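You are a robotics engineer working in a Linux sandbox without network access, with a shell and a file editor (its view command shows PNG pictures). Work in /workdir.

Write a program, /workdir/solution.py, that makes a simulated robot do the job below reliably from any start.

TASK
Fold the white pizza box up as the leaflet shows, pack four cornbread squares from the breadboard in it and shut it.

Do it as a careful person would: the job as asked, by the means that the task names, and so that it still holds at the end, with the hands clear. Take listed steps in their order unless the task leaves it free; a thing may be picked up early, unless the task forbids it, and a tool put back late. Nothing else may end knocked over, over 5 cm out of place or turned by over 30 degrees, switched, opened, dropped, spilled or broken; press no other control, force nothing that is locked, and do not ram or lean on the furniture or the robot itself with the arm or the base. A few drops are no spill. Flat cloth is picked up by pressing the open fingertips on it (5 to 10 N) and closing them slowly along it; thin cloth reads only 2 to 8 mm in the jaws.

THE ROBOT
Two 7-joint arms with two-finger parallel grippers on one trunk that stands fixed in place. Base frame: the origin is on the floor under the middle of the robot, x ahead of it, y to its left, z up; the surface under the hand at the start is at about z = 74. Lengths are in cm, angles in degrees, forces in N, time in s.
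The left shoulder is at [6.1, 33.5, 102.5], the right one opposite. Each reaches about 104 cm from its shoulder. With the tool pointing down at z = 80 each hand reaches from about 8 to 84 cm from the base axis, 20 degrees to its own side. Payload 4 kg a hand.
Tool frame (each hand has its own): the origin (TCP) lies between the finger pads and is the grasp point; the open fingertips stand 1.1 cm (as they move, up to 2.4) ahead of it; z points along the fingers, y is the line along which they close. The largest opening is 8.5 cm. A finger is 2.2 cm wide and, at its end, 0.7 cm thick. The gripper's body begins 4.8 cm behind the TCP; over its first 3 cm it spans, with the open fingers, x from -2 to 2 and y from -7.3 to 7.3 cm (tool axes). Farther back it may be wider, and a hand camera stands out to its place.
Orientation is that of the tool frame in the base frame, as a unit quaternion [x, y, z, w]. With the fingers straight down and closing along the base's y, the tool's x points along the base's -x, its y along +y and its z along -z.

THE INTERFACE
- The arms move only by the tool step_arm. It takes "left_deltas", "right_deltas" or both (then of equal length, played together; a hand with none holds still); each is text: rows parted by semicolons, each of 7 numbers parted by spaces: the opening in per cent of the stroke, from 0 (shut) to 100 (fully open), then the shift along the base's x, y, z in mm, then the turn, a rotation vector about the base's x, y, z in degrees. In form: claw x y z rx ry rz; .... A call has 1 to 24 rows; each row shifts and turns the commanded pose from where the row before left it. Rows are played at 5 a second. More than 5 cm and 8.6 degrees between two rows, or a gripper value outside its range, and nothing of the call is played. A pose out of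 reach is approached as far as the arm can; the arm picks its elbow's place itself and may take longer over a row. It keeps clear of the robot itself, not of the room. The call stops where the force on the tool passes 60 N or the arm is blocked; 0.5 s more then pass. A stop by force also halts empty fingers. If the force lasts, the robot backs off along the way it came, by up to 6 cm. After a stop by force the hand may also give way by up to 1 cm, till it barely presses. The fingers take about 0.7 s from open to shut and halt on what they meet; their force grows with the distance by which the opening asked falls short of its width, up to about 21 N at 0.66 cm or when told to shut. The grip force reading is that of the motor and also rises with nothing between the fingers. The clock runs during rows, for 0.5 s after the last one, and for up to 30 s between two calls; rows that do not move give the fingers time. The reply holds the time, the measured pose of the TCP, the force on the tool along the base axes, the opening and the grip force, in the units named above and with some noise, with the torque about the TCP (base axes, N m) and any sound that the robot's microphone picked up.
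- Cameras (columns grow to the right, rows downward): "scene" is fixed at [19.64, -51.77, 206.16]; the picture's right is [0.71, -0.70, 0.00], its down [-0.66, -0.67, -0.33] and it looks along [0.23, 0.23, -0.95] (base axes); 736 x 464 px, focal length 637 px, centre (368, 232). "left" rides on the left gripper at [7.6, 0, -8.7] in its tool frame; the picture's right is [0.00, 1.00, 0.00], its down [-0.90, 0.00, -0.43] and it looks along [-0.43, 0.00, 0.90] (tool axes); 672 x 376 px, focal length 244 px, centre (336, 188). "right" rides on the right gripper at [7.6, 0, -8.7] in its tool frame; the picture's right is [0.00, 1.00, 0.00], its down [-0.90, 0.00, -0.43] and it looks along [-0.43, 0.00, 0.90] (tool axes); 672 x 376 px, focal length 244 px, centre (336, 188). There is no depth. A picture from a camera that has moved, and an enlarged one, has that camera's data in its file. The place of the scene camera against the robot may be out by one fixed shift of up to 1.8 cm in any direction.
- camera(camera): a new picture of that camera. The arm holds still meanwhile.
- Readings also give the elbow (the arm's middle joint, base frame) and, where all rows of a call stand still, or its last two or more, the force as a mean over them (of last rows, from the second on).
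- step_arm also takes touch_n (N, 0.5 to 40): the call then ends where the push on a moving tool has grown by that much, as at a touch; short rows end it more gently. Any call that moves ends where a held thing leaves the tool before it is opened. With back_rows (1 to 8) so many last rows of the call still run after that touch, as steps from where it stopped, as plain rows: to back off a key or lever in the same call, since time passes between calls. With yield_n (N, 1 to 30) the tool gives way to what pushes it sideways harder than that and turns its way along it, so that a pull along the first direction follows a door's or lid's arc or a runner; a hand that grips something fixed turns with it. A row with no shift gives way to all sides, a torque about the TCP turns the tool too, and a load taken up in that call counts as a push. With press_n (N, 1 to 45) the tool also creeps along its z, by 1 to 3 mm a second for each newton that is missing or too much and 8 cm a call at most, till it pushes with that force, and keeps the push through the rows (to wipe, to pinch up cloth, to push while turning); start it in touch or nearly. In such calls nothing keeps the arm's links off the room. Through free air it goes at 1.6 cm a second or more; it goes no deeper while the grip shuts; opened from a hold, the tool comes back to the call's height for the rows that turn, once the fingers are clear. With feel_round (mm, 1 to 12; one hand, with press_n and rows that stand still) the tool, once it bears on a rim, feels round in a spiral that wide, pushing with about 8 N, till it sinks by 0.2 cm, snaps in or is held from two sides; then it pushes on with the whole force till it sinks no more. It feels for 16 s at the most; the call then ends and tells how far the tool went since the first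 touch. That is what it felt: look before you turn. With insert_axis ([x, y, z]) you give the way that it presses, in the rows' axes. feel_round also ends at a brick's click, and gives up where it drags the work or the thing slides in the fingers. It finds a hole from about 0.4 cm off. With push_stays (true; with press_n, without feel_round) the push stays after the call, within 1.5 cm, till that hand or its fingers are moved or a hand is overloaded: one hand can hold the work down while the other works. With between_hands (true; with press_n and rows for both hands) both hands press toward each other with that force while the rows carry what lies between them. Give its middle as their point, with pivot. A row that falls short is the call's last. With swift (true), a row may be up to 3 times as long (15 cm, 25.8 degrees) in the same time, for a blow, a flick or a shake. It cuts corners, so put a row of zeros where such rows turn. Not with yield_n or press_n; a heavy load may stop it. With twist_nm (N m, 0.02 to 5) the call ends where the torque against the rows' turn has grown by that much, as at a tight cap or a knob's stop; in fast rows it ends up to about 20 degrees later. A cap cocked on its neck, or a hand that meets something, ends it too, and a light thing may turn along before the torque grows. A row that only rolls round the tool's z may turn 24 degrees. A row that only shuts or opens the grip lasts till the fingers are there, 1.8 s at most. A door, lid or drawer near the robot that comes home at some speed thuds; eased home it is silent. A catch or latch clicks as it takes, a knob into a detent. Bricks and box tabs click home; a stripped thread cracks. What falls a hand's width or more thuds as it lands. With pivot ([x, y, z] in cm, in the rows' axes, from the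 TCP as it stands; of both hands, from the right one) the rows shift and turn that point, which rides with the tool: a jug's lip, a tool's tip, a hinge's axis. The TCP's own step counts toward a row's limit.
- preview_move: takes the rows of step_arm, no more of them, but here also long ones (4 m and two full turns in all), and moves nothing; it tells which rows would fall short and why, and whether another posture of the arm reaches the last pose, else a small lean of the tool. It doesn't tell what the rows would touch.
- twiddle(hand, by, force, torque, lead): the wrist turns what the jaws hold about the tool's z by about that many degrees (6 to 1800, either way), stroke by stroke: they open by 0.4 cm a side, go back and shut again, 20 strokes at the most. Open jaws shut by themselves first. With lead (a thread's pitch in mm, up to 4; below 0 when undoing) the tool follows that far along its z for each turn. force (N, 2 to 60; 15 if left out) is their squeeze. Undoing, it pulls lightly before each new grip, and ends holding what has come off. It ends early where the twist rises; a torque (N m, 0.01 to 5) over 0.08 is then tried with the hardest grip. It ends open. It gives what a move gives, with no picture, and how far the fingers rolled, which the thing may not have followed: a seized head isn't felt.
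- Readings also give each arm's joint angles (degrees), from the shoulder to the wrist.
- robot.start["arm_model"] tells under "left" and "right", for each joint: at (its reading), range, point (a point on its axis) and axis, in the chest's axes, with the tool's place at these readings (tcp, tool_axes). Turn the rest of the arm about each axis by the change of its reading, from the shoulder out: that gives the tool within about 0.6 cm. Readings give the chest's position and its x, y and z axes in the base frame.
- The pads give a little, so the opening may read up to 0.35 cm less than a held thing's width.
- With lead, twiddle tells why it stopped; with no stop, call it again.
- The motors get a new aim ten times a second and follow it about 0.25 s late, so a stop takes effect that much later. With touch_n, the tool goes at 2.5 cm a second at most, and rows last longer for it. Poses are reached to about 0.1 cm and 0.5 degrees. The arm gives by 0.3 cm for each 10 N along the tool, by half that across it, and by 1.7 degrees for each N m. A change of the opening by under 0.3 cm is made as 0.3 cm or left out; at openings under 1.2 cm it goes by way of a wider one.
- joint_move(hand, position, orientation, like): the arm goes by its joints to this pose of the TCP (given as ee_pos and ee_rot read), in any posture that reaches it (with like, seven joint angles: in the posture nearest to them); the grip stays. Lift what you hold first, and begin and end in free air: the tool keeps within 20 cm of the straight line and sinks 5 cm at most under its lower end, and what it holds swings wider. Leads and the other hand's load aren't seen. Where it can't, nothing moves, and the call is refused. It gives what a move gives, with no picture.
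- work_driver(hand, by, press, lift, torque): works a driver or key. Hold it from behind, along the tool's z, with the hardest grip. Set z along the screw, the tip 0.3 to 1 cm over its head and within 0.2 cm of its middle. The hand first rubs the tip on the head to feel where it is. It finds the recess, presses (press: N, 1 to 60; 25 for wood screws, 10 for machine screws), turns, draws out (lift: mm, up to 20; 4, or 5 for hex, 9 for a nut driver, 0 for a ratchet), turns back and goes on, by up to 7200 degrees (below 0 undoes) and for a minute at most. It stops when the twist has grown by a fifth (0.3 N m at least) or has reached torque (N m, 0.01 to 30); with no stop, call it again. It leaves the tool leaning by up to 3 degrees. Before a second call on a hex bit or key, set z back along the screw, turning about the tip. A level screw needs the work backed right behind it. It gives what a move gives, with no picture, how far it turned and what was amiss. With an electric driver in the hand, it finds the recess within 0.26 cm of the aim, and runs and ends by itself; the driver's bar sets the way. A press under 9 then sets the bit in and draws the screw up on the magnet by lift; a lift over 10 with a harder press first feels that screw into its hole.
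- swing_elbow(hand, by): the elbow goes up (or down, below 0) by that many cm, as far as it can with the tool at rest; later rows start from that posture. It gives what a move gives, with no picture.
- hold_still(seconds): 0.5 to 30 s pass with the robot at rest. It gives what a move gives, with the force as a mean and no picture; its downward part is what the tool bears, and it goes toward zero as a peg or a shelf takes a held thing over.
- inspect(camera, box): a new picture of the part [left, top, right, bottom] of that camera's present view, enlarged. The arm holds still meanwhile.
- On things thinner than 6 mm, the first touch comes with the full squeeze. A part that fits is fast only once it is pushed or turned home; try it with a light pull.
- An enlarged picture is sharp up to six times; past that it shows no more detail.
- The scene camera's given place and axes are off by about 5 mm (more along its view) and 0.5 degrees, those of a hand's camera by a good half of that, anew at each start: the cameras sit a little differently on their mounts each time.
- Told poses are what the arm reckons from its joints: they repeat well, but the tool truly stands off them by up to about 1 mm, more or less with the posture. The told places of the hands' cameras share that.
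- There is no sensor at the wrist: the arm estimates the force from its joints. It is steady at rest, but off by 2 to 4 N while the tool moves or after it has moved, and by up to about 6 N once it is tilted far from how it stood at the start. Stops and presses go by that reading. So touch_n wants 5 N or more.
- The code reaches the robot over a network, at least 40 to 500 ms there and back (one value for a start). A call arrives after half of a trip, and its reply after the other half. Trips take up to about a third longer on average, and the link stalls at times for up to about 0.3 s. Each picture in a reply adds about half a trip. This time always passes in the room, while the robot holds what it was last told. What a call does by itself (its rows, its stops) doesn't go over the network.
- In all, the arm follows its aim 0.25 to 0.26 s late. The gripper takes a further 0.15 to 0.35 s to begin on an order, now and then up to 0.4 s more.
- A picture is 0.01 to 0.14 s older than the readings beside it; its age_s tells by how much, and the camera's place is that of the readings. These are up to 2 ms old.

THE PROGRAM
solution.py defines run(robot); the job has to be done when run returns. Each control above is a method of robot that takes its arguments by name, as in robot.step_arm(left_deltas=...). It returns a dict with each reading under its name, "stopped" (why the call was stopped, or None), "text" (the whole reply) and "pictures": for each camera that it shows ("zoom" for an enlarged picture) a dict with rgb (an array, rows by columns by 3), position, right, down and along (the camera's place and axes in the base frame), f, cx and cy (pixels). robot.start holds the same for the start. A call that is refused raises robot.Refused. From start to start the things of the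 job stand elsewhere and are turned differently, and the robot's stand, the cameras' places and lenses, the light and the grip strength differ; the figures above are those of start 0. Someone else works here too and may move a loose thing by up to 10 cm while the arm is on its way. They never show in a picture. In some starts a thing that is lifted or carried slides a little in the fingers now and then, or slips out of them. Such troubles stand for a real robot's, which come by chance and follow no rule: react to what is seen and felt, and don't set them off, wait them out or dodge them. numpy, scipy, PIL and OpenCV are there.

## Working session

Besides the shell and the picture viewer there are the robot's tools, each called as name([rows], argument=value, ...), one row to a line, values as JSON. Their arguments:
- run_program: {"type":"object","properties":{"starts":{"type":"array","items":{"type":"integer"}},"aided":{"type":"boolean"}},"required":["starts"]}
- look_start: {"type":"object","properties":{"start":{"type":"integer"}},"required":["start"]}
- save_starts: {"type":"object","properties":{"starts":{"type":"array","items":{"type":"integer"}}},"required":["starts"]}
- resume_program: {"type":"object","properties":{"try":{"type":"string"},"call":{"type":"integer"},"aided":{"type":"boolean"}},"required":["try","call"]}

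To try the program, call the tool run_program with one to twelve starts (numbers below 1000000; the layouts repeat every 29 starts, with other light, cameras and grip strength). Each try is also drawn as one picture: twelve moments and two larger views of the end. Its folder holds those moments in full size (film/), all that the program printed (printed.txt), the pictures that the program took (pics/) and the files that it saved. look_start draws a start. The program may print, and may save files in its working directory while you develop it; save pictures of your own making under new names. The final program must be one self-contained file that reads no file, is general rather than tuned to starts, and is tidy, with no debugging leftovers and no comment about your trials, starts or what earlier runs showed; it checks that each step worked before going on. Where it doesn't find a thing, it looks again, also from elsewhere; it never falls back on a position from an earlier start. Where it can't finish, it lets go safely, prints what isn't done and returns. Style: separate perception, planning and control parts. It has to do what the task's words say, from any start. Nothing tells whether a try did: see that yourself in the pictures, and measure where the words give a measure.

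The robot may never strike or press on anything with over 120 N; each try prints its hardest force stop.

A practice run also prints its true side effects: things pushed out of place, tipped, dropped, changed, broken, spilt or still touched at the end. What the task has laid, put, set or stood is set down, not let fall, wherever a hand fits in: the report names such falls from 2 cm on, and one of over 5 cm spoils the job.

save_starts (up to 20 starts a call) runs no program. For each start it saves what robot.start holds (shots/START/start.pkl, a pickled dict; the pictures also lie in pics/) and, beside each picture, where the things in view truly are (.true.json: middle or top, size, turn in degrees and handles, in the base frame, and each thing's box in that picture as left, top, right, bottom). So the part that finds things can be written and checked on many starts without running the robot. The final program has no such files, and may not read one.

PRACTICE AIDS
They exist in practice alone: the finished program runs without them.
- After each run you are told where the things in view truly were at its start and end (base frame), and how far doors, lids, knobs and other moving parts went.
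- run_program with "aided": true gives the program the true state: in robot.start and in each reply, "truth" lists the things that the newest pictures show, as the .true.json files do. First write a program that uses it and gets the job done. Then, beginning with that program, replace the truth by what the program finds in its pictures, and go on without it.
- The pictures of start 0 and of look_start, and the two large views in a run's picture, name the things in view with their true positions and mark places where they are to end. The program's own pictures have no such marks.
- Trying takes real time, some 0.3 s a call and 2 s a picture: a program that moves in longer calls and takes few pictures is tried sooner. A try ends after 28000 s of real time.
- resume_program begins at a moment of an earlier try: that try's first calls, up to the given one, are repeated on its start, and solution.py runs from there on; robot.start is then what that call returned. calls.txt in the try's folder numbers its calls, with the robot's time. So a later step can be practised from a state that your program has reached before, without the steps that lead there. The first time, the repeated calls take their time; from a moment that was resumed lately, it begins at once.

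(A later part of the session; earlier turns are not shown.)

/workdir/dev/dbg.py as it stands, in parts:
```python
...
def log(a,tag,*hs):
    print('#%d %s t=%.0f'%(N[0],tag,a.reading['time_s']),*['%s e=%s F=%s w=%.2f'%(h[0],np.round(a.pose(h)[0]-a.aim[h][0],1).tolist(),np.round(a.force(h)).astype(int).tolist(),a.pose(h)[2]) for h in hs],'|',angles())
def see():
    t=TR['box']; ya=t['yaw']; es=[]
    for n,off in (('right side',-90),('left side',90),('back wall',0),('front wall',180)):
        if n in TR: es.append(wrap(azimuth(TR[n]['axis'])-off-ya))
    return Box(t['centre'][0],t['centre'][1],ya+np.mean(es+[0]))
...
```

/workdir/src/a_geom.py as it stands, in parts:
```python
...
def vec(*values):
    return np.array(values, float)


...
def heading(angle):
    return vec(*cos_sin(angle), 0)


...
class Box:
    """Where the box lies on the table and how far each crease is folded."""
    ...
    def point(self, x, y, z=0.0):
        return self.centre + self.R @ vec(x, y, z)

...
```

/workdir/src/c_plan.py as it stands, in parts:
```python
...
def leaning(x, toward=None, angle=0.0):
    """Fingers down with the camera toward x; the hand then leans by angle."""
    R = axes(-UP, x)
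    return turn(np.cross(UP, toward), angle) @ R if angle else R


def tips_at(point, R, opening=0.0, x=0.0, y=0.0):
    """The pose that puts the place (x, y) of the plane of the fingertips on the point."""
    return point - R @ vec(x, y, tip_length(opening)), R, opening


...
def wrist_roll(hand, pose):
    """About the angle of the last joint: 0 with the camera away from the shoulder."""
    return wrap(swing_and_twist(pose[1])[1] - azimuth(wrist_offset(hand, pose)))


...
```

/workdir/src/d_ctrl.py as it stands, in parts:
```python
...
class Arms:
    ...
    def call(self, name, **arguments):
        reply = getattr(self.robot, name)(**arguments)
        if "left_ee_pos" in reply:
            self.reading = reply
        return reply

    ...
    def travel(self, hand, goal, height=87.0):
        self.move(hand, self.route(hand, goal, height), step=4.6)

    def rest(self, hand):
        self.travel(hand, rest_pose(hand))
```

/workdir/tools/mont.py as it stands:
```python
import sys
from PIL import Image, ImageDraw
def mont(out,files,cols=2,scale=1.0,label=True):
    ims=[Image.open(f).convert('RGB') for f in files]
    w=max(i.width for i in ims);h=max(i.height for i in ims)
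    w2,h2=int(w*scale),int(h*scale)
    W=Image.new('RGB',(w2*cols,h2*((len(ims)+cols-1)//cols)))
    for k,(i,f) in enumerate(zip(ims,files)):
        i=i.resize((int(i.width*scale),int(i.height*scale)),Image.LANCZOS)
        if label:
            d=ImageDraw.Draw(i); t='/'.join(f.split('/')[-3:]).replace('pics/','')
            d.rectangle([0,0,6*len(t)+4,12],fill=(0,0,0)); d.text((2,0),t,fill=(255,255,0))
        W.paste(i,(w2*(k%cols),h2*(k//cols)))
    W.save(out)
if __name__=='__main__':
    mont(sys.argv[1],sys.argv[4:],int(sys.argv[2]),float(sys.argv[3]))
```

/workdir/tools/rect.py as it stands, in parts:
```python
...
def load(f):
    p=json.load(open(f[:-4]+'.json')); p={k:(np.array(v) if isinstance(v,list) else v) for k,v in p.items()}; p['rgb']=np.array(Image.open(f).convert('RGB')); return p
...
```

View /workdir/work/a.png

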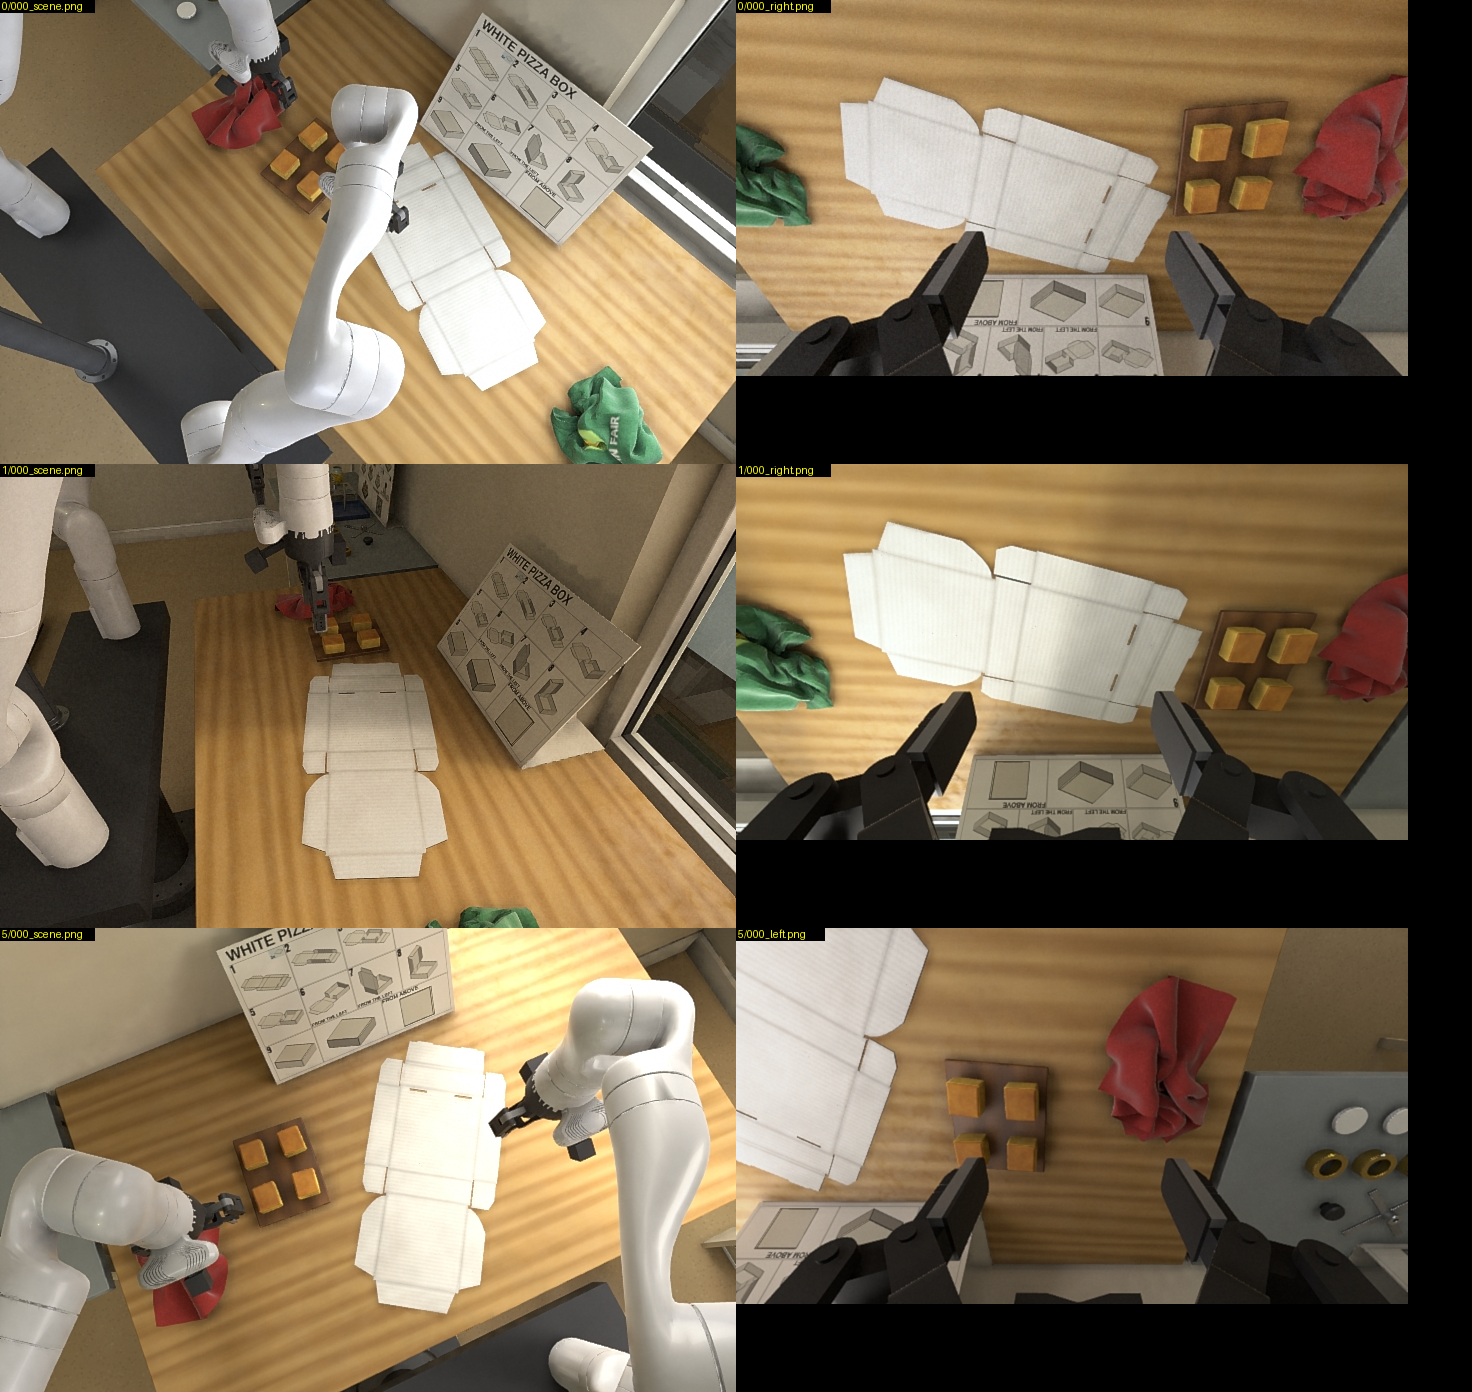

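```bash
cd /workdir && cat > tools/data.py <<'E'
import json,pickle,numpy as np
def truth(s):
    T={}; sq=[]
    for cam in ('scene','left','right'):
        for t in json.load(open(f'/workdir/shots/{s}/pics/000_{cam}.true.json'))['things']:
            if t['name']=='cornbread square':
                if t['centre'] not in [q['centre'] for q in sq]: sq.append(t)
            else: T.setdefault(t['name'].replace('white pizza box','').strip() or 'box',t)
    T['sq']=sq; return T
def start(s): return pickle.load(open(f'/workdir/shots/{s}/start.pkl','rb'))
E
python3 - <<'E'
import sys; sys.path.insert(0,'tools')
from data import *
exec(open('src/a_geom.py').read())
def proj(p,X):
    d=np.asarray(X)-p['position']; z=d@np.array(p['along'])
    return np.stack([p['cx']+p['f']*(d@np.array(p['right']))/z,p['cy']+p['f']*(d@np.array(p['down']))/z],-1)
def col(p,X):
    uv=proj(p,X).astype(int); h,w=p['rgb'].shape[:2]
    ok=(uv[:,0]>=0)&(uv[:,0]<w)&(uv[:,1]>=0)&(uv[:,1]<(230 if w==672 else h)); uv=uv[ok]
    if len(uv)<2: return '      -      '
    c=np.median(p['rgb'][uv[:,1],uv[:,0]].astype(float),0); return '%3d %.2f %.2f'%(c[0],c[1]/c[0],c[2]/c[0])
for s in range(29):
    T=truth(s); st=start(s); B=Box(*T['box']['centre'][:2],T['box']['yaw'])
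    g=np.array([B.point(x,y,0.3) for x in range(-7,8,2) for y in range(-15,30,3)])
    tb=np.array([B.point(x,y,0) for x in (-16,16) for y in range(-15,30,2)])
    sq=np.array([np.array(q['centre'])+[dx,dy,1.5] for q in T['sq'] for dx in (-1,0,1) for dy in (-1,0,1)])
    bc=np.mean([q['centre'] for q in T['sq']],0); bd=np.array([[bc[0]+dx,bc[1]+dy,75] for dx in (-.4,0,.4) for dy in (-.4,0,.4)])
    r,l=st['pictures']['right'],st['pictures']['left']
    print('%2d R card %s tab %s | L tab %s sq %s brd %s'%(s,col(r,g),col(r,tb),col(l,tb),col(l,sq),col(l,bd)),np.round(st['left_ee_pos']).astype(int).tolist(),np.round(st['right_ee_pos']).astype(int).tolist(),round(r['f']),round(st['chest position'][2]))
print({k:(v if k!='rgb' else v.dtype) for k,v in r.items()})
E
```

```text
 0 R card 214 0.98 0.95 tab 165 0.79 0.51 | L tab 166 0.82 0.55 sq 149 0.68 0.32 brd  87 0.75 0.55 [54, 9, 100] [49, -24, 105] 244 102
 1 R card 235 0.99 0.92 tab 179 0.78 0.44 | L tab 160 0.77 0.48 sq 126 0.65 0.28 brd  76 0.76 0.59 [47, 27, 108] [51, -19, 103] 244 102
 2 R card 208 1.01 1.01 tab 177 0.84 0.58 | L tab 190 0.83 0.59 sq 171 0.69 0.36 brd 114 0.76 0.62 [50, 20, 98] [42, -18, 107] 244 102
 3 R card 133 0.98 0.97 tab 152 0.75 0.45 | L tab 114 0.76 0.46 sq       -       brd       -       [48, 25, 102] [52, -17, 99] 244 102
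 4 R card 230 0.98 0.95 tab 189 0.81 0.52 | L tab 161 0.80 0.51 sq 117 0.63 0.26 brd  52 0.63 0.31 [54, 6, 107] [44, -32, 106] 244 102
 5 R card 189 0.95 0.90 tab 154 0.75 0.45 | L tab 156 0.79 0.53 sq 146 0.66 0.32 brd  89 0.79 0.65 [52, 15, 101] [48, -37, 101] 244 102
 6 R card 206 1.05 1.04 tab 166 0.85 0.55 | L tab 197 0.82 0.57 sq 180 0.67 0.32 brd 100 0.76 0.58 [49, 24, 106] [56, -29, 98] 244 102
 7 R card 223 0.95 0.87 tab 194 0.77 0.47 | L tab 125 0.78 0.49 sq 117 0.65 0.28 brd  58 0.69 0.45 [53, 12, 102] [48, -25, 107] 244 102
 8 R card 213 0.95 0.88 tab 178 0.73 0.41 | L tab 130 0.71 0.39 sq 119 0.58 0.21 brd  50 0.60 0.28 [51, 33, 99] [43, -16, 106] 244 102
 9 R card 224 1.01 0.98 tab 168 0.82 0.51 | L tab 184 0.79 0.51 sq 159 0.66 0.31 brd       -       [43, 17, 108] [43, -16, 107] 244 102
10 R card 182 0.95 0.89 tab 153 0.78 0.47 | L tab 225 0.81 0.52 sq 118 0.64 0.25 brd  65 0.65 0.34 [45, 8, 108] [47, -27, 104] 244 102
11 R card 250 0.92 0.85 tab 154 0.70 0.40 | L tab 134 0.78 0.48 sq 106 0.64 0.25 brd  59 0.66 0.37 [44, 15, 108] [51, -20, 98] 244 102
12 R card 253 1.00 0.97 tab 255 0.89 0.56 | L tab 163 0.83 0.52 sq 105 0.66 0.28 brd       -       [49, 24, 100] [44, -14, 108] 244 102
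13 R card 255 1.00 1.00 tab 237 0.82 0.55 | L tab 182 0.81 0.52 sq 171 0.67 0.31 brd  94 0.72 0.52 [43, 16, 105] [49, -24, 101] 244 102
14 R card 255 1.00 0.93 tab 206 0.78 0.44 | L tab 177 0.79 0.46 sq 112 0.65 0.27 brd  52 0.65 0.33 [52, 17, 104] [52, -17, 100] 244 102
15 R card 224 0.95 0.85 tab 176 0.73 0.40 | L tab 161 0.76 0.48 sq 101 0.64 0.28 brd  51 0.69 0.47 [44, 12, 106] [46, -29, 104] 244 102
16 R card 215 1.01 0.98 tab 177 0.79 0.47 | L tab 180 0.77 0.46 sq 115 0.62 0.27 brd  67 0.67 0.42 [45, 10, 106] [47, -28, 103] 244 102
17 R card 231 0.95 0.93 tab 207 0.77 0.50 | L tab 195 0.81 0.55 sq 147 0.67 0.33 brd  84 0.71 0.54 [52, 16, 102] [47, -28, 107] 244 102
18 R card 200 0.92 0.83 tab 214 0.73 0.45 | L tab 192 0.76 0.46 sq 100 0.58 0.24 brd       -       [49, 24, 105] [51, -19, 99] 244 102
19 R card 219 0.92 0.86 tab 174 0.75 0.45 | L tab 156 0.79 0.50 sq 111 0.65 0.28 brd  52 0.63 0.35 [49, 23, 103] [45, -11, 104] 244 102
20 R card 252 0.99 0.95 tab 224 0.77 0.49 | L tab 192 0.76 0.46 sq 121 0.61 0.24 brd       -       [44, 14, 105] [48, -25, 104] 244 102
21 R card 191 0.98 0.92 tab 186 0.82 0.55 | L tab 113 0.77 0.46 sq  84 0.61 0.19 brd       -       [52, 15, 99] [55, -30, 99] 244 102
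22 R card 230 0.96 0.91 tab 167 0.75 0.47 | L tab 167 0.78 0.51 sq       -       brd       -       [45, 31, 104] [50, -21, 104] 244 102
23 R card 255 1.00 0.99 tab 228 0.77 0.49 | L tab 199 0.74 0.41 sq  96 0.64 0.30 brd       -       [51, 19, 99] [42, -19, 107] 244 102
24 R card 255 1.00 1.00 tab 195 0.78 0.53 | L tab 191 0.77 0.48 sq 152 0.65 0.32 brd  99 0.81 0.73 [51, 19, 99] [47, -28, 101] 244 102
25 R card 234 0.96 0.89 tab 192 0.77 0.46 | L tab 224 0.77 0.47 sq 170 0.64 0.28 brd  81 0.67 0.37 [53, 13, 103] [48, -26, 107] 244 102
26 R card 212 0.99 0.96 tab 162 0.81 0.51 | L tab 189 0.82 0.56 sq 164 0.66 0.33 brd  94 0.76 0.57 [49, 23, 104] [49, -24, 105] 244 102
27 R card 226 0.94 0.90 tab 200 0.77 0.49 | L tab 197 0.76 0.46 sq 147 0.61 0.24 brd       -       [51, 19, 101] [50, -21, 106] 244 102
28 R card 209 0.95 0.88 tab 169 0.77 0.48 | L tab 188 0.81 0.55 sq       -       brd       -       [43, 15, 107] [48, -25, 105] 244 102
{'position': array([ 40.84, -24.68, 113.36]), 'right': array([-0.0033,  1.    ,  0.0014]), 'down': array([0.9028, 0.0024, 0.4302]), 'along': array([ 0.4302,  0.0027, -0.9028]), 'f': 244.4, 'cx': 336.0, 'cy': 188.0, 'age_s': 0.109, 'rgb': dtype('uint8')}
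```

```bash
cd /workdir && ls runs/043*/ runs/043*/pics | head -30; cat > dev/s1.py <<'E'
def run(robot):
    a=start(robot); B=see(); sq=TR['sq']
    a.rest('left')
    for roll,z in ((120,104),(0,104),(-120,104),(-60,90),(100,90)):
        a.travel('right',(vec(54,-24,z),leaning(heading(11+roll)),0.0),z); a.call('camera',camera='right'); log(a,'view','right')
    a.rest('right'); a.call('camera',camera='scene'); sq=TR['sq'] or sq
    c=np.mean([q['centre'] for q in sq],0)
    for az in (-25+130,-25):
        a.travel('left',(vec(min(c[0],62),c[1],96),leaning(heading(az)),8.5),96); a.call('camera',camera='left'); log(a,'view','left')
    q=min(sq,key=lambda t:t['centre'][0])
    R=min((leaning(heading(q['yaw']+s)) for s in (90,-90)),key=lambda R:abs(wrist_roll('left',(vec(*q['centre']),R,0))))
    a.travel('left',tips_at(vec(*q['centre'][:2],81),R,6.5)); a.call('camera',camera='left')
E
./mk src/a_geom.py src/c_plan.py src/d_ctrl.py dev/dbg.py dev/s1.py
```

```text
runs/043_start1/:
calls.txt
film
film.png
pics
printed.txt
solution.py

runs/043_start1/pics:
353_scene.json
353_scene.png
354_zoom.json
354_zoom.png
```

run_program(starts=[0,4,12,28], aided=true)

```text
start 0: the program ran to its end; ended at 45 s after 20 calls; force stops 0; side effects: none; picture: runs/044_start0/film.png
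truly, at the start (base frame, cm): white pizza box middle [63.2, -27.6, 74.2], turned 161.0 degrees; cornbread square middle [50.7, 4.8, 76.5], turned 98.0 degrees; white pizza box inside top [63.1, -27.7, 74.3], turned 161.0 degrees; cornbread square middle [60.5, -2.5, 76.5], turned 97.0 degrees; cornbread square middle [51.3, -3.2, 76.5], turned 94.0 degrees; cornbread square middle [59.9, 5.5, 76.5], turned 92.0 degrees; breadboard middle [55.6, 1.2, 74.5], turned 95.0 degrees; napkin middle [55.7, 22.2, 75.8], its own corners [[59.8, 24.4, 74.1], [65.3, 18.4, 74.1], [57.2, 13.4, 74.1], [44.6, 31.0, 74.1]], 29% lying open; white pizza box right side middle [52.6, -24.0, 74.2], turned to -0.0 degrees (shut 90.0, open 0.0); white pizza box right back ear middle [49.0, -35.0, 74.2], turned to -0.0 degrees (shut 90.0, open 0.0); white pizza box right front ear middle [56.4, -12.9, 74.2], turned to -0.0 degrees (shut 90.0, open 0.0); white pizza box back wall middle [59.5, -38.6, 74.2], turned to -0.1 degrees (shut 90.0, open 0.0); white pizza box inner wall middle [68.6, -11.3, 74.2], turned to 0.0 degrees (shut 90.0, open 0.0); white pizza box front wall middle [66.9, -16.5, 74.2], turned to -0.0 degrees (shut 90.0, open 0.0); white pizza box wall top middle [67.7, -13.9, 74.2], turned to -0.0 degrees (shut 90.0, open 0.0); white pizza box right lid wing middle [46.2, -46.2, 74.1], turned to 0.0 degrees (shut 90.0, open 0.0)
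truly, at the end (base frame, cm): white pizza box middle [63.2, -27.6, 74.2], turned 161.0 degrees; cornbread square middle [50.7, 4.8, 76.5], turned 98.0 degrees; white pizza box inside top [63.1, -27.7, 74.3], turned 161.0 degrees; cornbread square middle [60.5, -2.5, 76.5], turned 97.0 degrees; cornbread square middle [51.3, -3.2, 76.5], turned 94.0 degrees; cornbread square middle [59.9, 5.5, 76.5], turned 92.0 degrees; breadboard middle [55.6, 1.2, 74.5], turned 95.0 degrees; napkin middle [55.7, 22.2, 75.8], its own corners [[59.8, 24.4, 74.1], [65.3, 18.4, 74.1], [57.2, 13.4, 74.1], [44.6, 31.0, 74.1]], 29% lying open; white pizza box right front ear middle [56.4, -12.9, 74.2], turned to -0.0 degrees (shut 90.0, open 0.0); white pizza box inner wall middle [68.6, -11.3, 74.2], turned to 0.0 degrees (shut 90.0, open 0.0); white pizza box wall top middle [67.7, -13.9, 74.2], turned to -0.0 degrees (shut 90.0, open 0.0); white pizza box right lid wing middle [46.2, -46.2, 74.1], turned to 0.0 degrees (shut 90.0, open 0.0); white pizza box front wall middle [66.9, -16.5, 74.2], turned to -0.0 degrees (shut 90.0, open 0.0); white pizza box right side middle [52.6, -24.0, 74.2], turned to -0.0 degrees (shut 90.0, open 0.0); white pizza box lid flap middle [52.6, -59.2, 74.2], turned to 0.0 degrees (shut 90.0, open 0.0); white pizza box lid middle [55.9, -49.1, 74.1], turned to 0.1 degrees (shut 90.0, open 0.0)
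truly, parts that move: white pizza box right side turns from 90 (shut) to 0 (open) degrees: -0 at the start, -0 to -0 on the way, -0 at the end; white pizza box right back ear turns from 90 (shut) to 0 (open) degrees: -0 at the start, -0 to -0 on the way, -0 at the end; white pizza box right front ear turns from 90 (shut) to 0 (open) degrees: -0 at the start, -0 to -0 on the way, -0 at the end; white pizza box back wall turns from 90 (shut) to 0 (open) degrees: -0.1 at the start, -0.1 to -0.1 on the way, -0.1 at the end; white pizza box inner wall turns from 90 (shut) to 0 (open) degrees: 0 at the start, 0 to 0 on the way, 0 at the end; white pizza box front wall turns from 90 (shut) to 0 (open) degrees: -0 at the start, -0 to -0 on the way, -0 at the end; white pizza box wall top turns from 90 (shut) to 0 (open) degrees: -0 at the start, -0 to -0 on the way, -0 at the end; white pizza box right lid wing turns from 90 (shut) to 0 (open) degrees: 0 at the start, 0 to 0 on the way, 0 at the end
#4 view t=9 r e=[0.0, 0.0, -0.0] F=[0, 2, -1] w=0.00 | (63.2 -27.6 74.2 161.0 t0) 
#6 view t=14 r e=[-0.0, 0.0, 0.0] F=[0, 0, -2] w=0.00 | (63.2 -27.6 74.2 161.0 t0) 
#8 view t=18 r e=[-0.0, 0.0, 0.1] F=[2, 0, -1] w=0.00 | (63.2 -27.6 74.2 161.0 t0) 
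#10 view t=22 r e=[-0.1, -0.0, 0.0] F=[1, 0, -1] w=0.00 | (63.2 -27.6 74.2 161.0 t0) 
#12 view t=27 r e=[-0.0, -0.1, 0.0] F=[1, 1, 0] w=0.00 | (63.2 -27.6 74.2 161.0 t0) 
#16 view t=36 l e=[0.0, -0.1, 0.0] F=[-1, 2, -1] w=8.50 | (63.2 -27.6 74.2 161.0 t0) 
#18 view t=41 l e=[0.1, -0.1, -0.0] F=[-2, 2, 0] w=8.50 | (63.2 -27.6 74.2 161.0 t0)

start 4: the program ran to its end; ended at 41 s after 20 calls; force stops 0; side effects: none; picture: runs/044_start4/film.png
truly, at the start (base frame, cm): white pizza box middle [52.9, -38.7, 74.2], turned 95.0 degrees; cornbread square middle [69.1, 1.4, 76.5], turned 92.0 degrees; white pizza box inside top [52.8, -38.7, 74.3], turned 95.0 degrees; cornbread square middle [59.9, 0.6, 76.5], turned 98.0 degrees; cornbread square middle [69.8, -6.5, 76.5], turned 97.0 degrees; cornbread square middle [60.6, -7.3, 76.5], turned 94.0 degrees; white pizza box right back ear middle [40.5, -28.6, 74.2], turned to -0.0 degrees (shut 90.0, open 0.0); white pizza box back wall middle [41.3, -39.6, 74.2], turned to -0.1 degrees (shut 90.0, open 0.0); white pizza box right side middle [52.0, -27.6, 74.2], turned to -0.0 degrees (shut 90.0, open 0.0); white pizza box right lid wing middle [29.1, -30.5, 74.1], turned to 0.0 degrees (shut 90.0, open 0.0); breadboard middle [64.8, -2.9, 74.5], turned 95.0 degrees; napkin middle [55.7, 22.2, 75.8], its own corners [[59.8, 24.4, 74.1], [65.3, 18.4, 74.1], [57.2, 13.4, 74.1], [44.6, 31.0, 74.1]], 29% lying open; white pizza box lid middle [30.3, -40.5, 74.1], turned to 0.1 degrees (shut 90.0, open 0.0); white pizza box left back ear middle [42.3, -50.7, 74.2], turned to -0.0 degrees (shut 90.0, open 0.0); white pizza box left side middle [53.8, -49.8, 74.2], turned to -0.0 degrees (shut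 90.0, open 0.0); white pizza box right front ear middle [63.7, -26.7, 74.2], turned to -0.0 degrees (shut 90.0, open 0.0)
truly, at the end (base frame, cm): white pizza box middle [52.9, -38.7, 74.2], turned 95.0 degrees; cornbread square middle [69.1, 1.4, 76.5], turned 92.0 degrees; white pizza box inside top [52.8, -38.7, 74.3], turned 95.0 degrees; cornbread square middle [59.9, 0.6, 76.5], turned 98.0 degrees; cornbread square middle [69.8, -6.5, 76.5], turned 97.0 degrees; cornbread square middle [60.6, -7.3, 76.5], turned 94.0 degrees; breadboard middle [64.8, -2.9, 74.5], turned 95.0 degrees; napkin middle [55.7, 22.2, 75.8], its own corners [[59.8, 24.4, 74.1], [65.3, 18.4, 74.1], [57.2, 13.4, 74.1], [44.6, 31.0, 74.1]], 29% lying open; white pizza box left back ear middle [42.3, -50.7, 74.2], turned to -0.0 degrees (shut 90.0, open 0.0); white pizza box left lid wing middle [30.8, -50.6, 74.1], turned to 0.0 degrees (shut 90.0, open 0.0); white pizza box back wall middle [41.3, -39.6, 74.2], turned to -0.1 degrees (shut 90.0, open 0.0); white pizza box lid middle [30.3, -40.5, 74.1], turned to 0.1 degrees (shut 90.0, open 0.0); white pizza box right front ear middle [63.7, -26.7, 74.2], turned to -0.0 degrees (shut 90.0, open 0.0); white pizza box left side middle [53.8, -49.8, 74.2], turned to -0.0 degrees (shut 90.0, open 0.0); white pizza box right side middle [52.0, -27.6, 74.2], turned to -0.0 degrees (shut 90.0, open 0.0); white pizza box lid flap middle [19.7, -41.4, 74.2], turned to 0.0 degrees (shut 90.0, open 0.0)
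truly, parts that move: white pizza box right back ear turns from 90 (shut) to 0 (open) degrees: -0 at the start, -0 to -0 on the way, -0 at the end; white pizza box back wall turns from 90 (shut) to 0 (open) degrees: -0.1 at the start, -0.1 to -0.1 on the way, -0.1 at the end; white pizza box right side turns from 90 (shut) to 0 (open) degrees: -0 at the start, -0 to -0 on the way, -0 at the end; white pizza box right lid wing turns from 90 (shut) to 0 (open) degrees: 0 at the start, 0 to 0 on the way, 0 at the end; white pizza box lid turns from 90 (shut) to 0 (open) degrees: 0.1 at the start, 0.1 to 0.1 on the way, 0.1 at the end; white pizza box left back ear turns from 90 (shut) to 0 (open) degrees: -0 at the start, -0 to -0 on the way, -0 at the end; white pizza box left side turns from 90 (shut) to 0 (open) degrees: -0 at the start, -0 to -0 on the way, -0 at the end; white pizza box right front ear turns from 90 (shut) to 0 (open) degrees: -0 at the start, -0 to -0 on the way, -0 at the end
#4 view t=9 r e=[0.0, 0.0, 0.0] F=[-2, 1, 2] w=0.00 | (52.9 -38.7 74.2 95.0 t0) 
#6 view t=13 r e=[0.0, 0.0, 0.0] F=[-2, 2, 1] w=0.00 | (52.9 -38.7 74.2 95.0 t0) 
#8 view t=17 r e=[0.0, 0.0, 0.0] F=[-1, 1, -1] w=0.00 | (52.9 -38.7 74.2 95.0 t0) 
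#10 view t=20 r e=[-0.0, -0.0, 0.0] F=[1, 0, 1] w=0.00 | (52.9 -38.7 74.2 95.0 t0) 
#12 view t=26 r e=[-0.0, -0.0, 0.0] F=[0, 1, 0] w=0.00 | (52.9 -38.7 74.2 95.0 t0) 
#16 view t=34 l e=[-0.1, 0.1, -0.0] F=[-2, -1, 0] w=8.50 | (52.9 -38.7 74.2 95.0 t0) 
#18 view t=38 l e=[-0.1, 0.1, 0.1] F=[-1, -1, 0] w=8.50 | (52.9 -38.7 74.2 95.0 t0)

start 12: the program ran to its end; ended at 41 s after 20 calls; force stops 0; side effects: none; picture: runs/044_start12/film.png
truly, at the start (base frame, cm): white pizza box middle [66.0, -15.7, 74.2], turned 177.0 degrees; cornbread square middle [71.2, 22.1, 76.5], turned -13.0 degrees; white pizza box inside top [66.0, -15.9, 74.3], turned 177.0 degrees; cornbread square middle [63.5, 24.3, 76.5], turned -17.0 degrees; cornbread square middle [68.7, 13.3, 76.5], turned -19.0 degrees; cornbread square middle [61.0, 15.5, 76.5], turned -14.0 degrees; breadboard middle [66.1, 18.8, 74.5], turned -16.0 degrees; napkin middle [55.7, 42.2, 75.8], its own corners [[59.8, 44.4, 74.1], [65.3, 38.4, 74.1], [57.2, 33.4, 74.1], [44.6, 51.0, 74.1]], 29% lying open; white pizza box right side middle [54.9, -15.1, 74.2], turned to -0.0 degrees (shut 90.0, open 0.0); white pizza box right front ear middle [55.5, -3.4, 74.2], turned to -0.0 degrees (shut 90.0, open 0.0); white pizza box right back ear middle [54.3, -26.7, 74.2], turned to -0.0 degrees (shut 90.0, open 0.0); white pizza box inner wall middle [66.9, 1.4, 74.2], turned to 0.0 degrees (shut 90.0, open 0.0); white pizza box wall top middle [66.7, -1.3, 74.2], turned to -0.0 degrees (shut 90.0, open 0.0); white pizza box front wall middle [66.6, -4.1, 74.2], turned to -0.0 degrees (shut 90.0, open 0.0); white pizza box back wall middle [65.4, -27.3, 74.2], turned to -0.1 degrees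 (shut 90.0, open 0.0); white pizza box right lid wing middle [54.7, -38.2, 74.1], turned to 0.0 degrees (shut 90.0, open 0.0)
truly, at the end (base frame, cm): white pizza box middle [66.0, -15.7, 74.2], turned 177.0 degrees; cornbread square middle [71.2, 22.1, 76.5], turned -13.0 degrees; white pizza box inside top [66.0, -15.9, 74.3], turned 177.0 degrees; cornbread square middle [63.5, 24.3, 76.5], turned -17.0 degrees; cornbread square middle [68.7, 13.3, 76.5], turned -19.0 degrees; cornbread square middle [61.0, 15.5, 76.5], turned -14.0 degrees; breadboard middle [66.1, 18.8, 74.5], turned -16.0 degrees; white pizza box inner wall middle [66.9, 1.4, 74.2], turned to 0.0 degrees (shut 90.0, open 0.0); white pizza box wall top middle [66.7, -1.3, 74.2], turned to -0.0 degrees (shut 90.0, open 0.0); white pizza box right front ear middle [55.5, -3.4, 74.2], turned to -0.0 degrees (shut 90.0, open 0.0); white pizza box front wall middle [66.6, -4.1, 74.2], turned to -0.0 degrees (shut 90.0, open 0.0); white pizza box left front ear middle [77.7, -4.5, 74.2], turned to -0.0 degrees (shut 90.0, open 0.0); napkin middle [55.7, 42.2, 75.8], its own corners [[59.8, 44.4, 74.1], [65.3, 38.4, 74.1], [57.2, 33.4, 74.1], [44.6, 51.0, 74.1]], 29% lying open; green t-shirt middle [57.2, -60.9, 77.0], its own corners (two of the hem, then the upper outer ends) [[58.3, -64.1, 74.9], [59.0, -61.5, 74.1], [65.8, -55.1, 74.1], [47.2, -63.6, 74.2]], the middle of its top edge [55.5, -56.5, 74.2], 21% lying open; white pizza box right side middle [54.9, -15.1, 74.2], turned to -0.0 degrees (shut 90.0, open 0.0); white pizza box right lid wing middle [54.7, -38.2, 74.1], turned to 0.0 degrees (shut 90.0, open 0.0)
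truly, parts that move: white pizza box right side turns from 90 (shut) to 0 (open) degrees: -0 at the start, -0 to -0 on the way, -0 at the end; white pizza box right front ear turns from 90 (shut) to 0 (open) degrees: -0 at the start, -0 to -0 on the way, -0 at the end; white pizza box right back ear turns from 90 (shut) to 0 (open) degrees: -0 at the start, -0 to -0 on the way, -0 at the end; white pizza box inner wall turns from 90 (shut) to 0 (open) degrees: 0 at the start, 0 to 0 on the way, 0 at the end; white pizza box wall top turns from 90 (shut) to 0 (open) degrees: -0 at the start, -0 to -0 on the way, -0 at the end; white pizza box front wall turns from 90 (shut) to 0 (open) degrees: -0 at the start, -0 to -0 on the way, -0 at the end; white pizza box back wall turns from 90 (shut) to 0 (open) degrees: -0.1 at the start, -0.1 to -0.1 on the way, -0.1 at the end; white pizza box right lid wing turns from 90 (shut) to 0 (open) degrees: 0 at the start, 0 to 0 on the way, 0 at the end
#4 view t=9 r e=[0.0, -0.1, 0.0] F=[-2, 0, -1] w=0.00 | (66.0 -15.7 74.2 177.0 t0) 
#6 view t=13 r e=[-0.0, -0.1, -0.0] F=[-1, 1, 1] w=0.00 | (66.0 -15.7 74.2 177.0 t0) 
#8 view t=17 r e=[-0.0, -0.0, -0.1] F=[-2, 1, 0] w=0.00 | (66.0 -15.7 74.2 177.0 t0) 
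#10 view t=20 r e=[-0.0, -0.0, -0.0] F=[-1, 1, 0] w=0.00 | (66.0 -15.7 74.2 177.0 t0) 
#12 view t=25 r e=[-0.0, -0.1, -0.0] F=[-2, -1, 0] w=0.00 | (66.0 -15.7 74.2 177.0 t0) 
#16 view t=33 l e=[-0.0, -0.1, -0.0] F=[-3, 2, 0] w=8.50 | (66.0 -15.7 74.2 177.0 t0) 
#18 view t=38 l e=[-0.0, -0.1, 0.0] F=[-3, 0, 1] w=8.50 | (66.0 -15.7 74.2 177.0 t0)

start 28: the program crashed; ended at 40 s after 19 calls; force stops 0; side effects: none; picture: runs/044_start28/film.png
truly, at the start (base frame, cm): white pizza box middle [61.2, -29.1, 74.2], turned 34.0 degrees; cornbread square middle [75.9, 6.1, 76.5], turned -93.0 degrees; white pizza box inside top [61.1, -29.0, 74.3], turned 34.0 degrees; cornbread square middle [85.1, 5.3, 76.5], turned -96.0 degrees; cornbread square middle [75.2, -1.8, 76.5], turned -98.0 degrees; cornbread square middle [84.3, -2.7, 76.5], turned -92.0 degrees; white pizza box left back ear middle [45.5, -25.7, 74.2], turned to -0.0 degrees (shut 90.0, open 0.0); white pizza box back wall middle [54.7, -19.5, 74.2], turned to -0.1 degrees (shut 90.0, open 0.0); white pizza box left side middle [52.0, -35.3, 74.2], turned to -0.0 degrees (shut 90.0, open 0.0); white pizza box left lid wing middle [39.9, -15.6, 74.1], turned to 0.0 degrees (shut 90.0, open 0.0); white pizza box lid middle [48.5, -10.3, 74.1], turned to 0.1 degrees (shut 90.0, open 0.0); white pizza box right back ear middle [63.9, -13.3, 74.2], turned to -0.0 degrees (shut 90.0, open 0.0); white pizza box lid flap middle [42.6, -1.4, 74.2], turned to 0.0 degrees (shut 90.0, open 0.0); white pizza box right lid wing middle [56.7, -4.4, 74.1], turned to 0.0 degrees (shut 90.0, open 0.0); white pizza box right side middle [70.4, -22.9, 74.2], turned to -0.0 degrees (shut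 90.0, open 0.0); white pizza box left front ear middle [58.5, -45.1, 74.2], turned to -0.0 degrees (shut 90.0, open 0.0)
truly, at the end (base frame, cm): white pizza box middle [61.2, -29.1, 74.2], turned 34.0 degrees; cornbread square middle [75.9, 6.1, 76.5], turned -93.0 degrees; white pizza box inside top [61.1, -29.0, 74.3], turned 34.0 degrees; cornbread square middle [75.2, -1.8, 76.5], turned -98.0 degrees; breadboard middle [80.1, 1.7, 74.5], turned -95.0 degrees; white pizza box right lid wing middle [56.7, -4.4, 74.1], turned to 0.0 degrees (shut 90.0, open 0.0); white pizza box right back ear middle [63.9, -13.3, 74.2], turned to -0.0 degrees (shut 90.0, open 0.0); napkin middle [65.7, 22.2, 75.8], its own corners [[69.8, 24.4, 74.1], [75.3, 18.4, 74.1], [67.2, 13.4, 74.1], [54.6, 31.0, 74.1]], 29% lying open; white pizza box lid middle [48.5, -10.3, 74.1], turned to 0.1 degrees (shut 90.0, open 0.0); white pizza box right side middle [70.4, -22.9, 74.2], turned to -0.0 degrees (shut 90.0, open 0.0); white pizza box back wall middle [54.7, -19.5, 74.2], turned to -0.1 degrees (shut 90.0, open 0.0); white pizza box lid flap middle [42.6, -1.4, 74.2], turned to 0.0 degrees (shut 90.0, open 0.0); white pizza box left side middle [52.0, -35.3, 74.2], turned to -0.0 degrees (shut 90.0, open 0.0); white pizza box left front ear middle [58.5, -45.1, 74.2], turned to -0.0 degrees (shut 90.0, open 0.0); white pizza box left back ear middle [45.5, -25.7, 74.2], turned to -0.0 degrees (shut 90.0, open 0.0); white pizza box left lid wing middle [39.9, -15.6, 74.1], turned to 0.0 degrees (shut 90.0, open 0.0)
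truly, parts that move: white pizza box left back ear turns from 90 (shut) to 0 (open) degrees: -0 at the start, -0 to -0 on the way, -0 at the end; white pizza box back wall turns from 90 (shut) to 0 (open) degrees: -0.1 at the start, -0.1 to -0.1 on the way, -0.1 at the end; white pizza box left side turns from 90 (shut) to 0 (open) degrees: -0 at the start, -0 to -0 on the way, -0 at the end; white pizza box left lid wing turns from 90 (shut) to 0 (open) degrees: 0 at the start, 0 to 0 on the way, 0 at the end; white pizza box lid turns from 90 (shut) to 0 (open) degrees: 0.1 at the start, 0.1 to 0.1 on the way, 0.1 at the end; white pizza box right back ear turns from 90 (shut) to 0 (open) degrees: -0 at the start, -0 to -0 on the way, -0 at the end; white pizza box lid flap turns from 90 (shut) to 0 (open) degrees: 0 at the start, 0 to 0 on the way, 0 at the end; white pizza box right lid wing turns from 90 (shut) to 0 (open) degrees: 0 at the start, 0 to 0 on the way, 0 at the end
#4 view t=9 r e=[0.1, -0.0, 0.0] F=[-1, 2, -1] w=0.00 | (61.2 -29.1 74.2 34.0 t0) 
#6 view t=13 r e=[0.0, 0.0, 0.0] F=[0, 2, -1] w=0.00 | (61.2 -29.1 74.2 34.0 t0) 
#8 view t=17 r e=[0.0, -0.0, 0.0] F=[1, 1, 0] w=0.00 | (61.2 -29.1 74.2 34.0 t0) 
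#10 view t=20 r e=[0.0, -0.0, -0.0] F=[1, 3, -1] w=0.00 | (61.2 -29.1 74.2 34.0 t0) 
#12 view t=25 r e=[0.0, -0.1, -0.0] F=[0, 2, -1] w=0.00 | (61.2 -29.1 74.2 34.0 t0) 
#16 view t=33 l e=[-0.0, -0.0, -0.2] F=[1, -1, -1] w=8.50 | (61.2 -29.1 74.2 34.0 t0) 
#18 view t=38 l e=[-0.0, -0.0, -0.1] F=[0, -1, 0] w=8.50 | (61.2 -29.1 74.2 34.0 t0) 
   #19 left hand out of reach, approached as far as the arm can: row 4 (row 4: joint 4 at its end (1 is at the shoulder); short by 3.8 cm and 4.0 degrees)
Traceback (most recent call last):
  File "solution.py", line 432, in run
    a.travel('left',tips_at(vec(*q['centre'][:2],81),R,6.5)); a.call('camera',camera='left')
    ~~~~~~~~^^^^^^^^^^^^^^^^^^^^^^^^^^^^^^^^^^^^^^^^^^^^^^^^
  File "solution.py", line 373, in travel
    self.move(hand, self.route(hand, goal, height), step=4.6)
    ~~~~~~~~~^^^^^^^^^^^^^^^^^^^^^^^^^^^^^^^^^^^^^^^^^^^^^^^^
  File "solution.py", line 356, in move
    raise Trouble("the %s hand was stopped (%s)" % (hand, reply["stopped"] or "out of reach"))
<run_path>.Trouble: the left hand was stopped (out of reach)
```

```bash
cd /workdir && ls runs/044_start12/pics && python3 tools/mont.py work/a.png 3 0.75 runs/044_start12/pics/0{05,07,09,11}_right.png runs/044_start12/pics/0{17,20}_left.png runs/044_start28/pics/0{05,07,09}_right.png runs/044_start4/pics/0{05,07,09}_right.png
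```

```text
000_left.json
000_left.png
000_right.json
000_right.png
000_scene.json
000_scene.png
005_right.json
005_right.png
008_right.json
008_right.png
010_right.json
010_right.png
013_right.json
013_right.png
016_right.json
016_right.png
018_scene.json
018_scene.png
020_left.json
020_left.png
023_left.json
023_left.png
025_left.json
025_left.pngTraceback (most recent call last):
  File "/workdir/tools/mont.py", line 16, in <module>
    mont(sys.argv[1],sys.argv[4:],int(sys.argv[2]),float(sys.argv[3]))
    ~~~~^^^^^^^^^^^^^^^^^^^^^^^^^^^^^^^^^^^^^^^^^^^^^^^^^^^^^^^^^^^^^^
  File "/workdir/tools/mont.py", line 4, in mont
    ims=[Image.open(f).convert('RGB') for f in files]
         ~~~~~~~~~~^^^
    fp = builtins.open(filename, "rb")
FileNotFoundError: [Errno 2] No such file or directory: 'runs/044_start12/pics/007_right.png'
```

```bash
cd /workdir && python3 tools/mont.py work/a.png 3 0.75 $(ls runs/044_start12/pics/*_right.png | sed -n 2,5p) $(ls runs/044_start12/pics/*_left.png | sed -n 3,4p) $(ls runs/044_start28/pics/*_right.png | sed -n 2,4p) $(ls runs/044_start4/pics/*_right.png | sed -n 2,4p)
```

```text
(no output)
```

View /workdir/work/a.png

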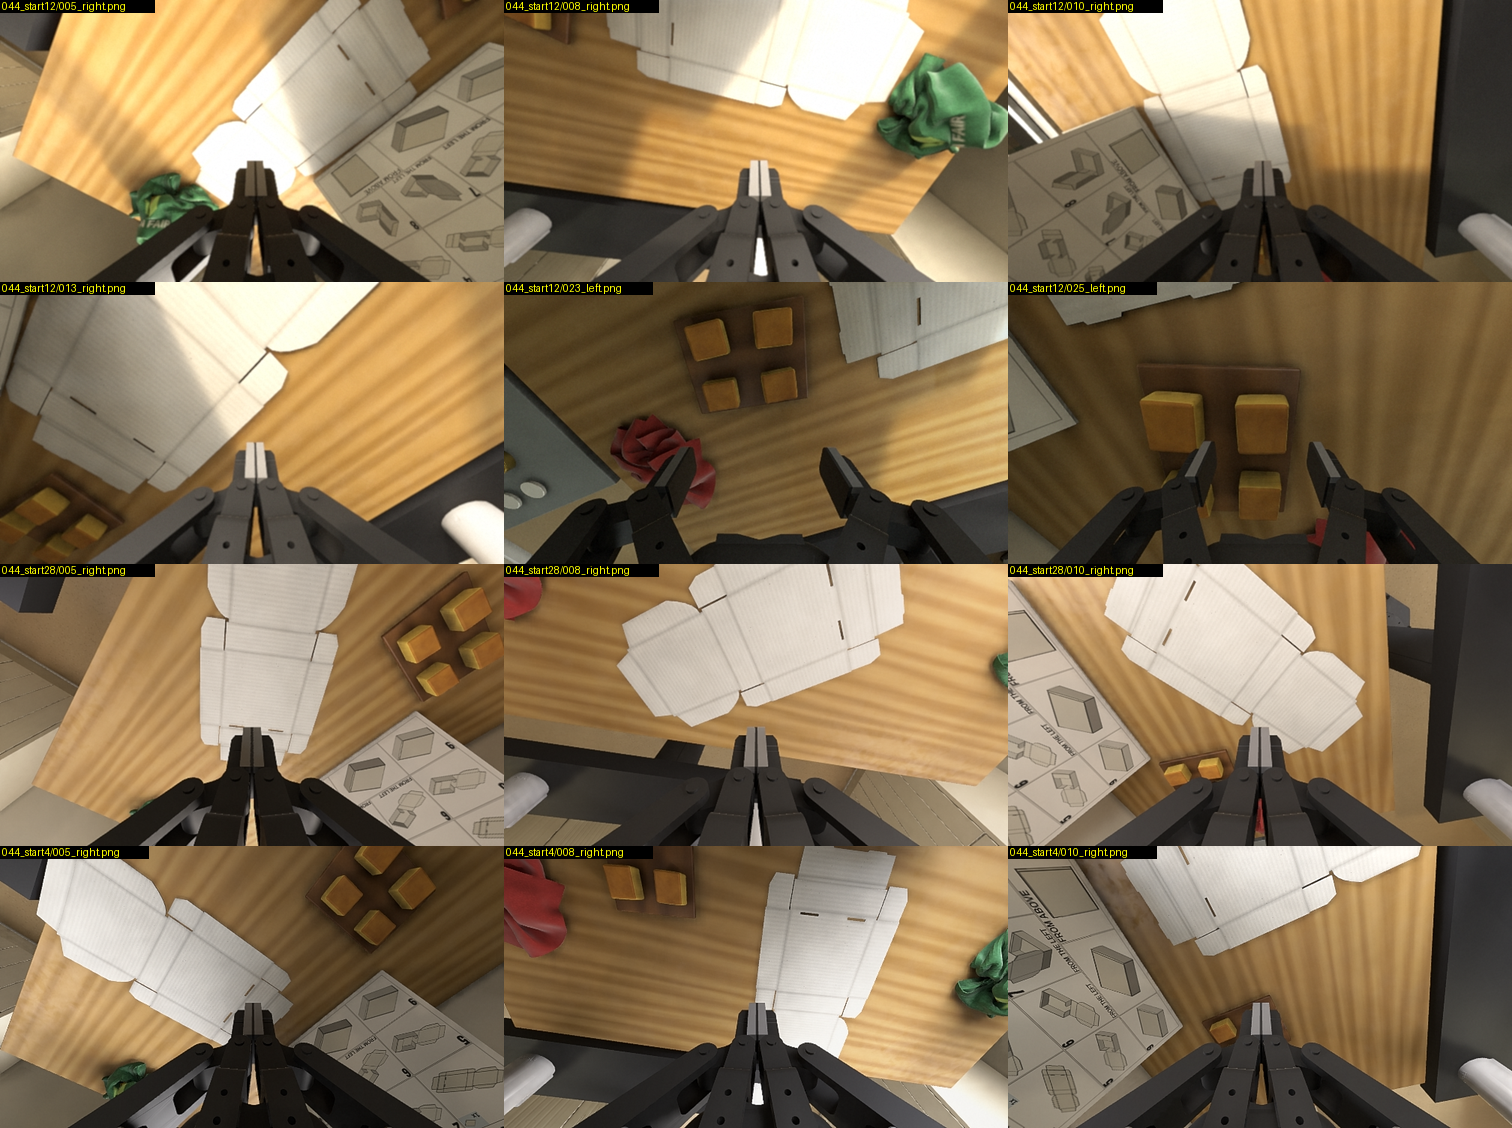

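```bash
cd /workdir && cat > work/f1.py <<'E'
import sys; sys.path.insert(0,'tools')
from data import *
import cv2
from PIL import Image
def proj(p,X):
    d=np.asarray(X)-p['position']; z=d@np.array(p['along'])
    return np.stack([p['cx']+p['f']*(d@np.array(p['right']))/z,p['cy']+p['f']*(d@np.array(p['down']))/z],-1)
tiles=[]
for s in (0,2,4,8,10,11,13,14,15,21,24,25):
    T=truth(s); p=start(s)['pictures']['left']; c=np.mean([q['centre'] for q in T['sq']],0); u,v=proj(p,c).astype(int)
    u=np.clip(u,90,582); v=np.clip(v,90,286)
    im=cv2.GaussianBlur(p['rgb'].astype(np.float32),(0,0),0.8); R,G,B=im.transpose(2,0,1)+2
    br=B/R; tab=(br<0.66)&(br>0.3)&(G/R>0.68); m=np.median(br[tab]); g=np.median((G/R)[tab])
    f=np.clip((1.1-br/m)/0.7,0,1)*255; f2=np.clip((1.05-G/R/g)/0.3,0,1)*255
    cr=lambda a:a[v-90:v+90,u-90:u+90]
    tiles.append(np.vstack([np.clip(cr(p['rgb'])*1.4,0,255),cr(np.dstack([f]*3)),cr(np.dstack([f2]*3))]))
Image.fromarray(np.vstack([np.hstack(tiles[:6]),np.hstack(tiles[6:])]).astype(np.uint8)).save('work/a.png')
E
python3 work/f1.py
```

```text
(no output)
```

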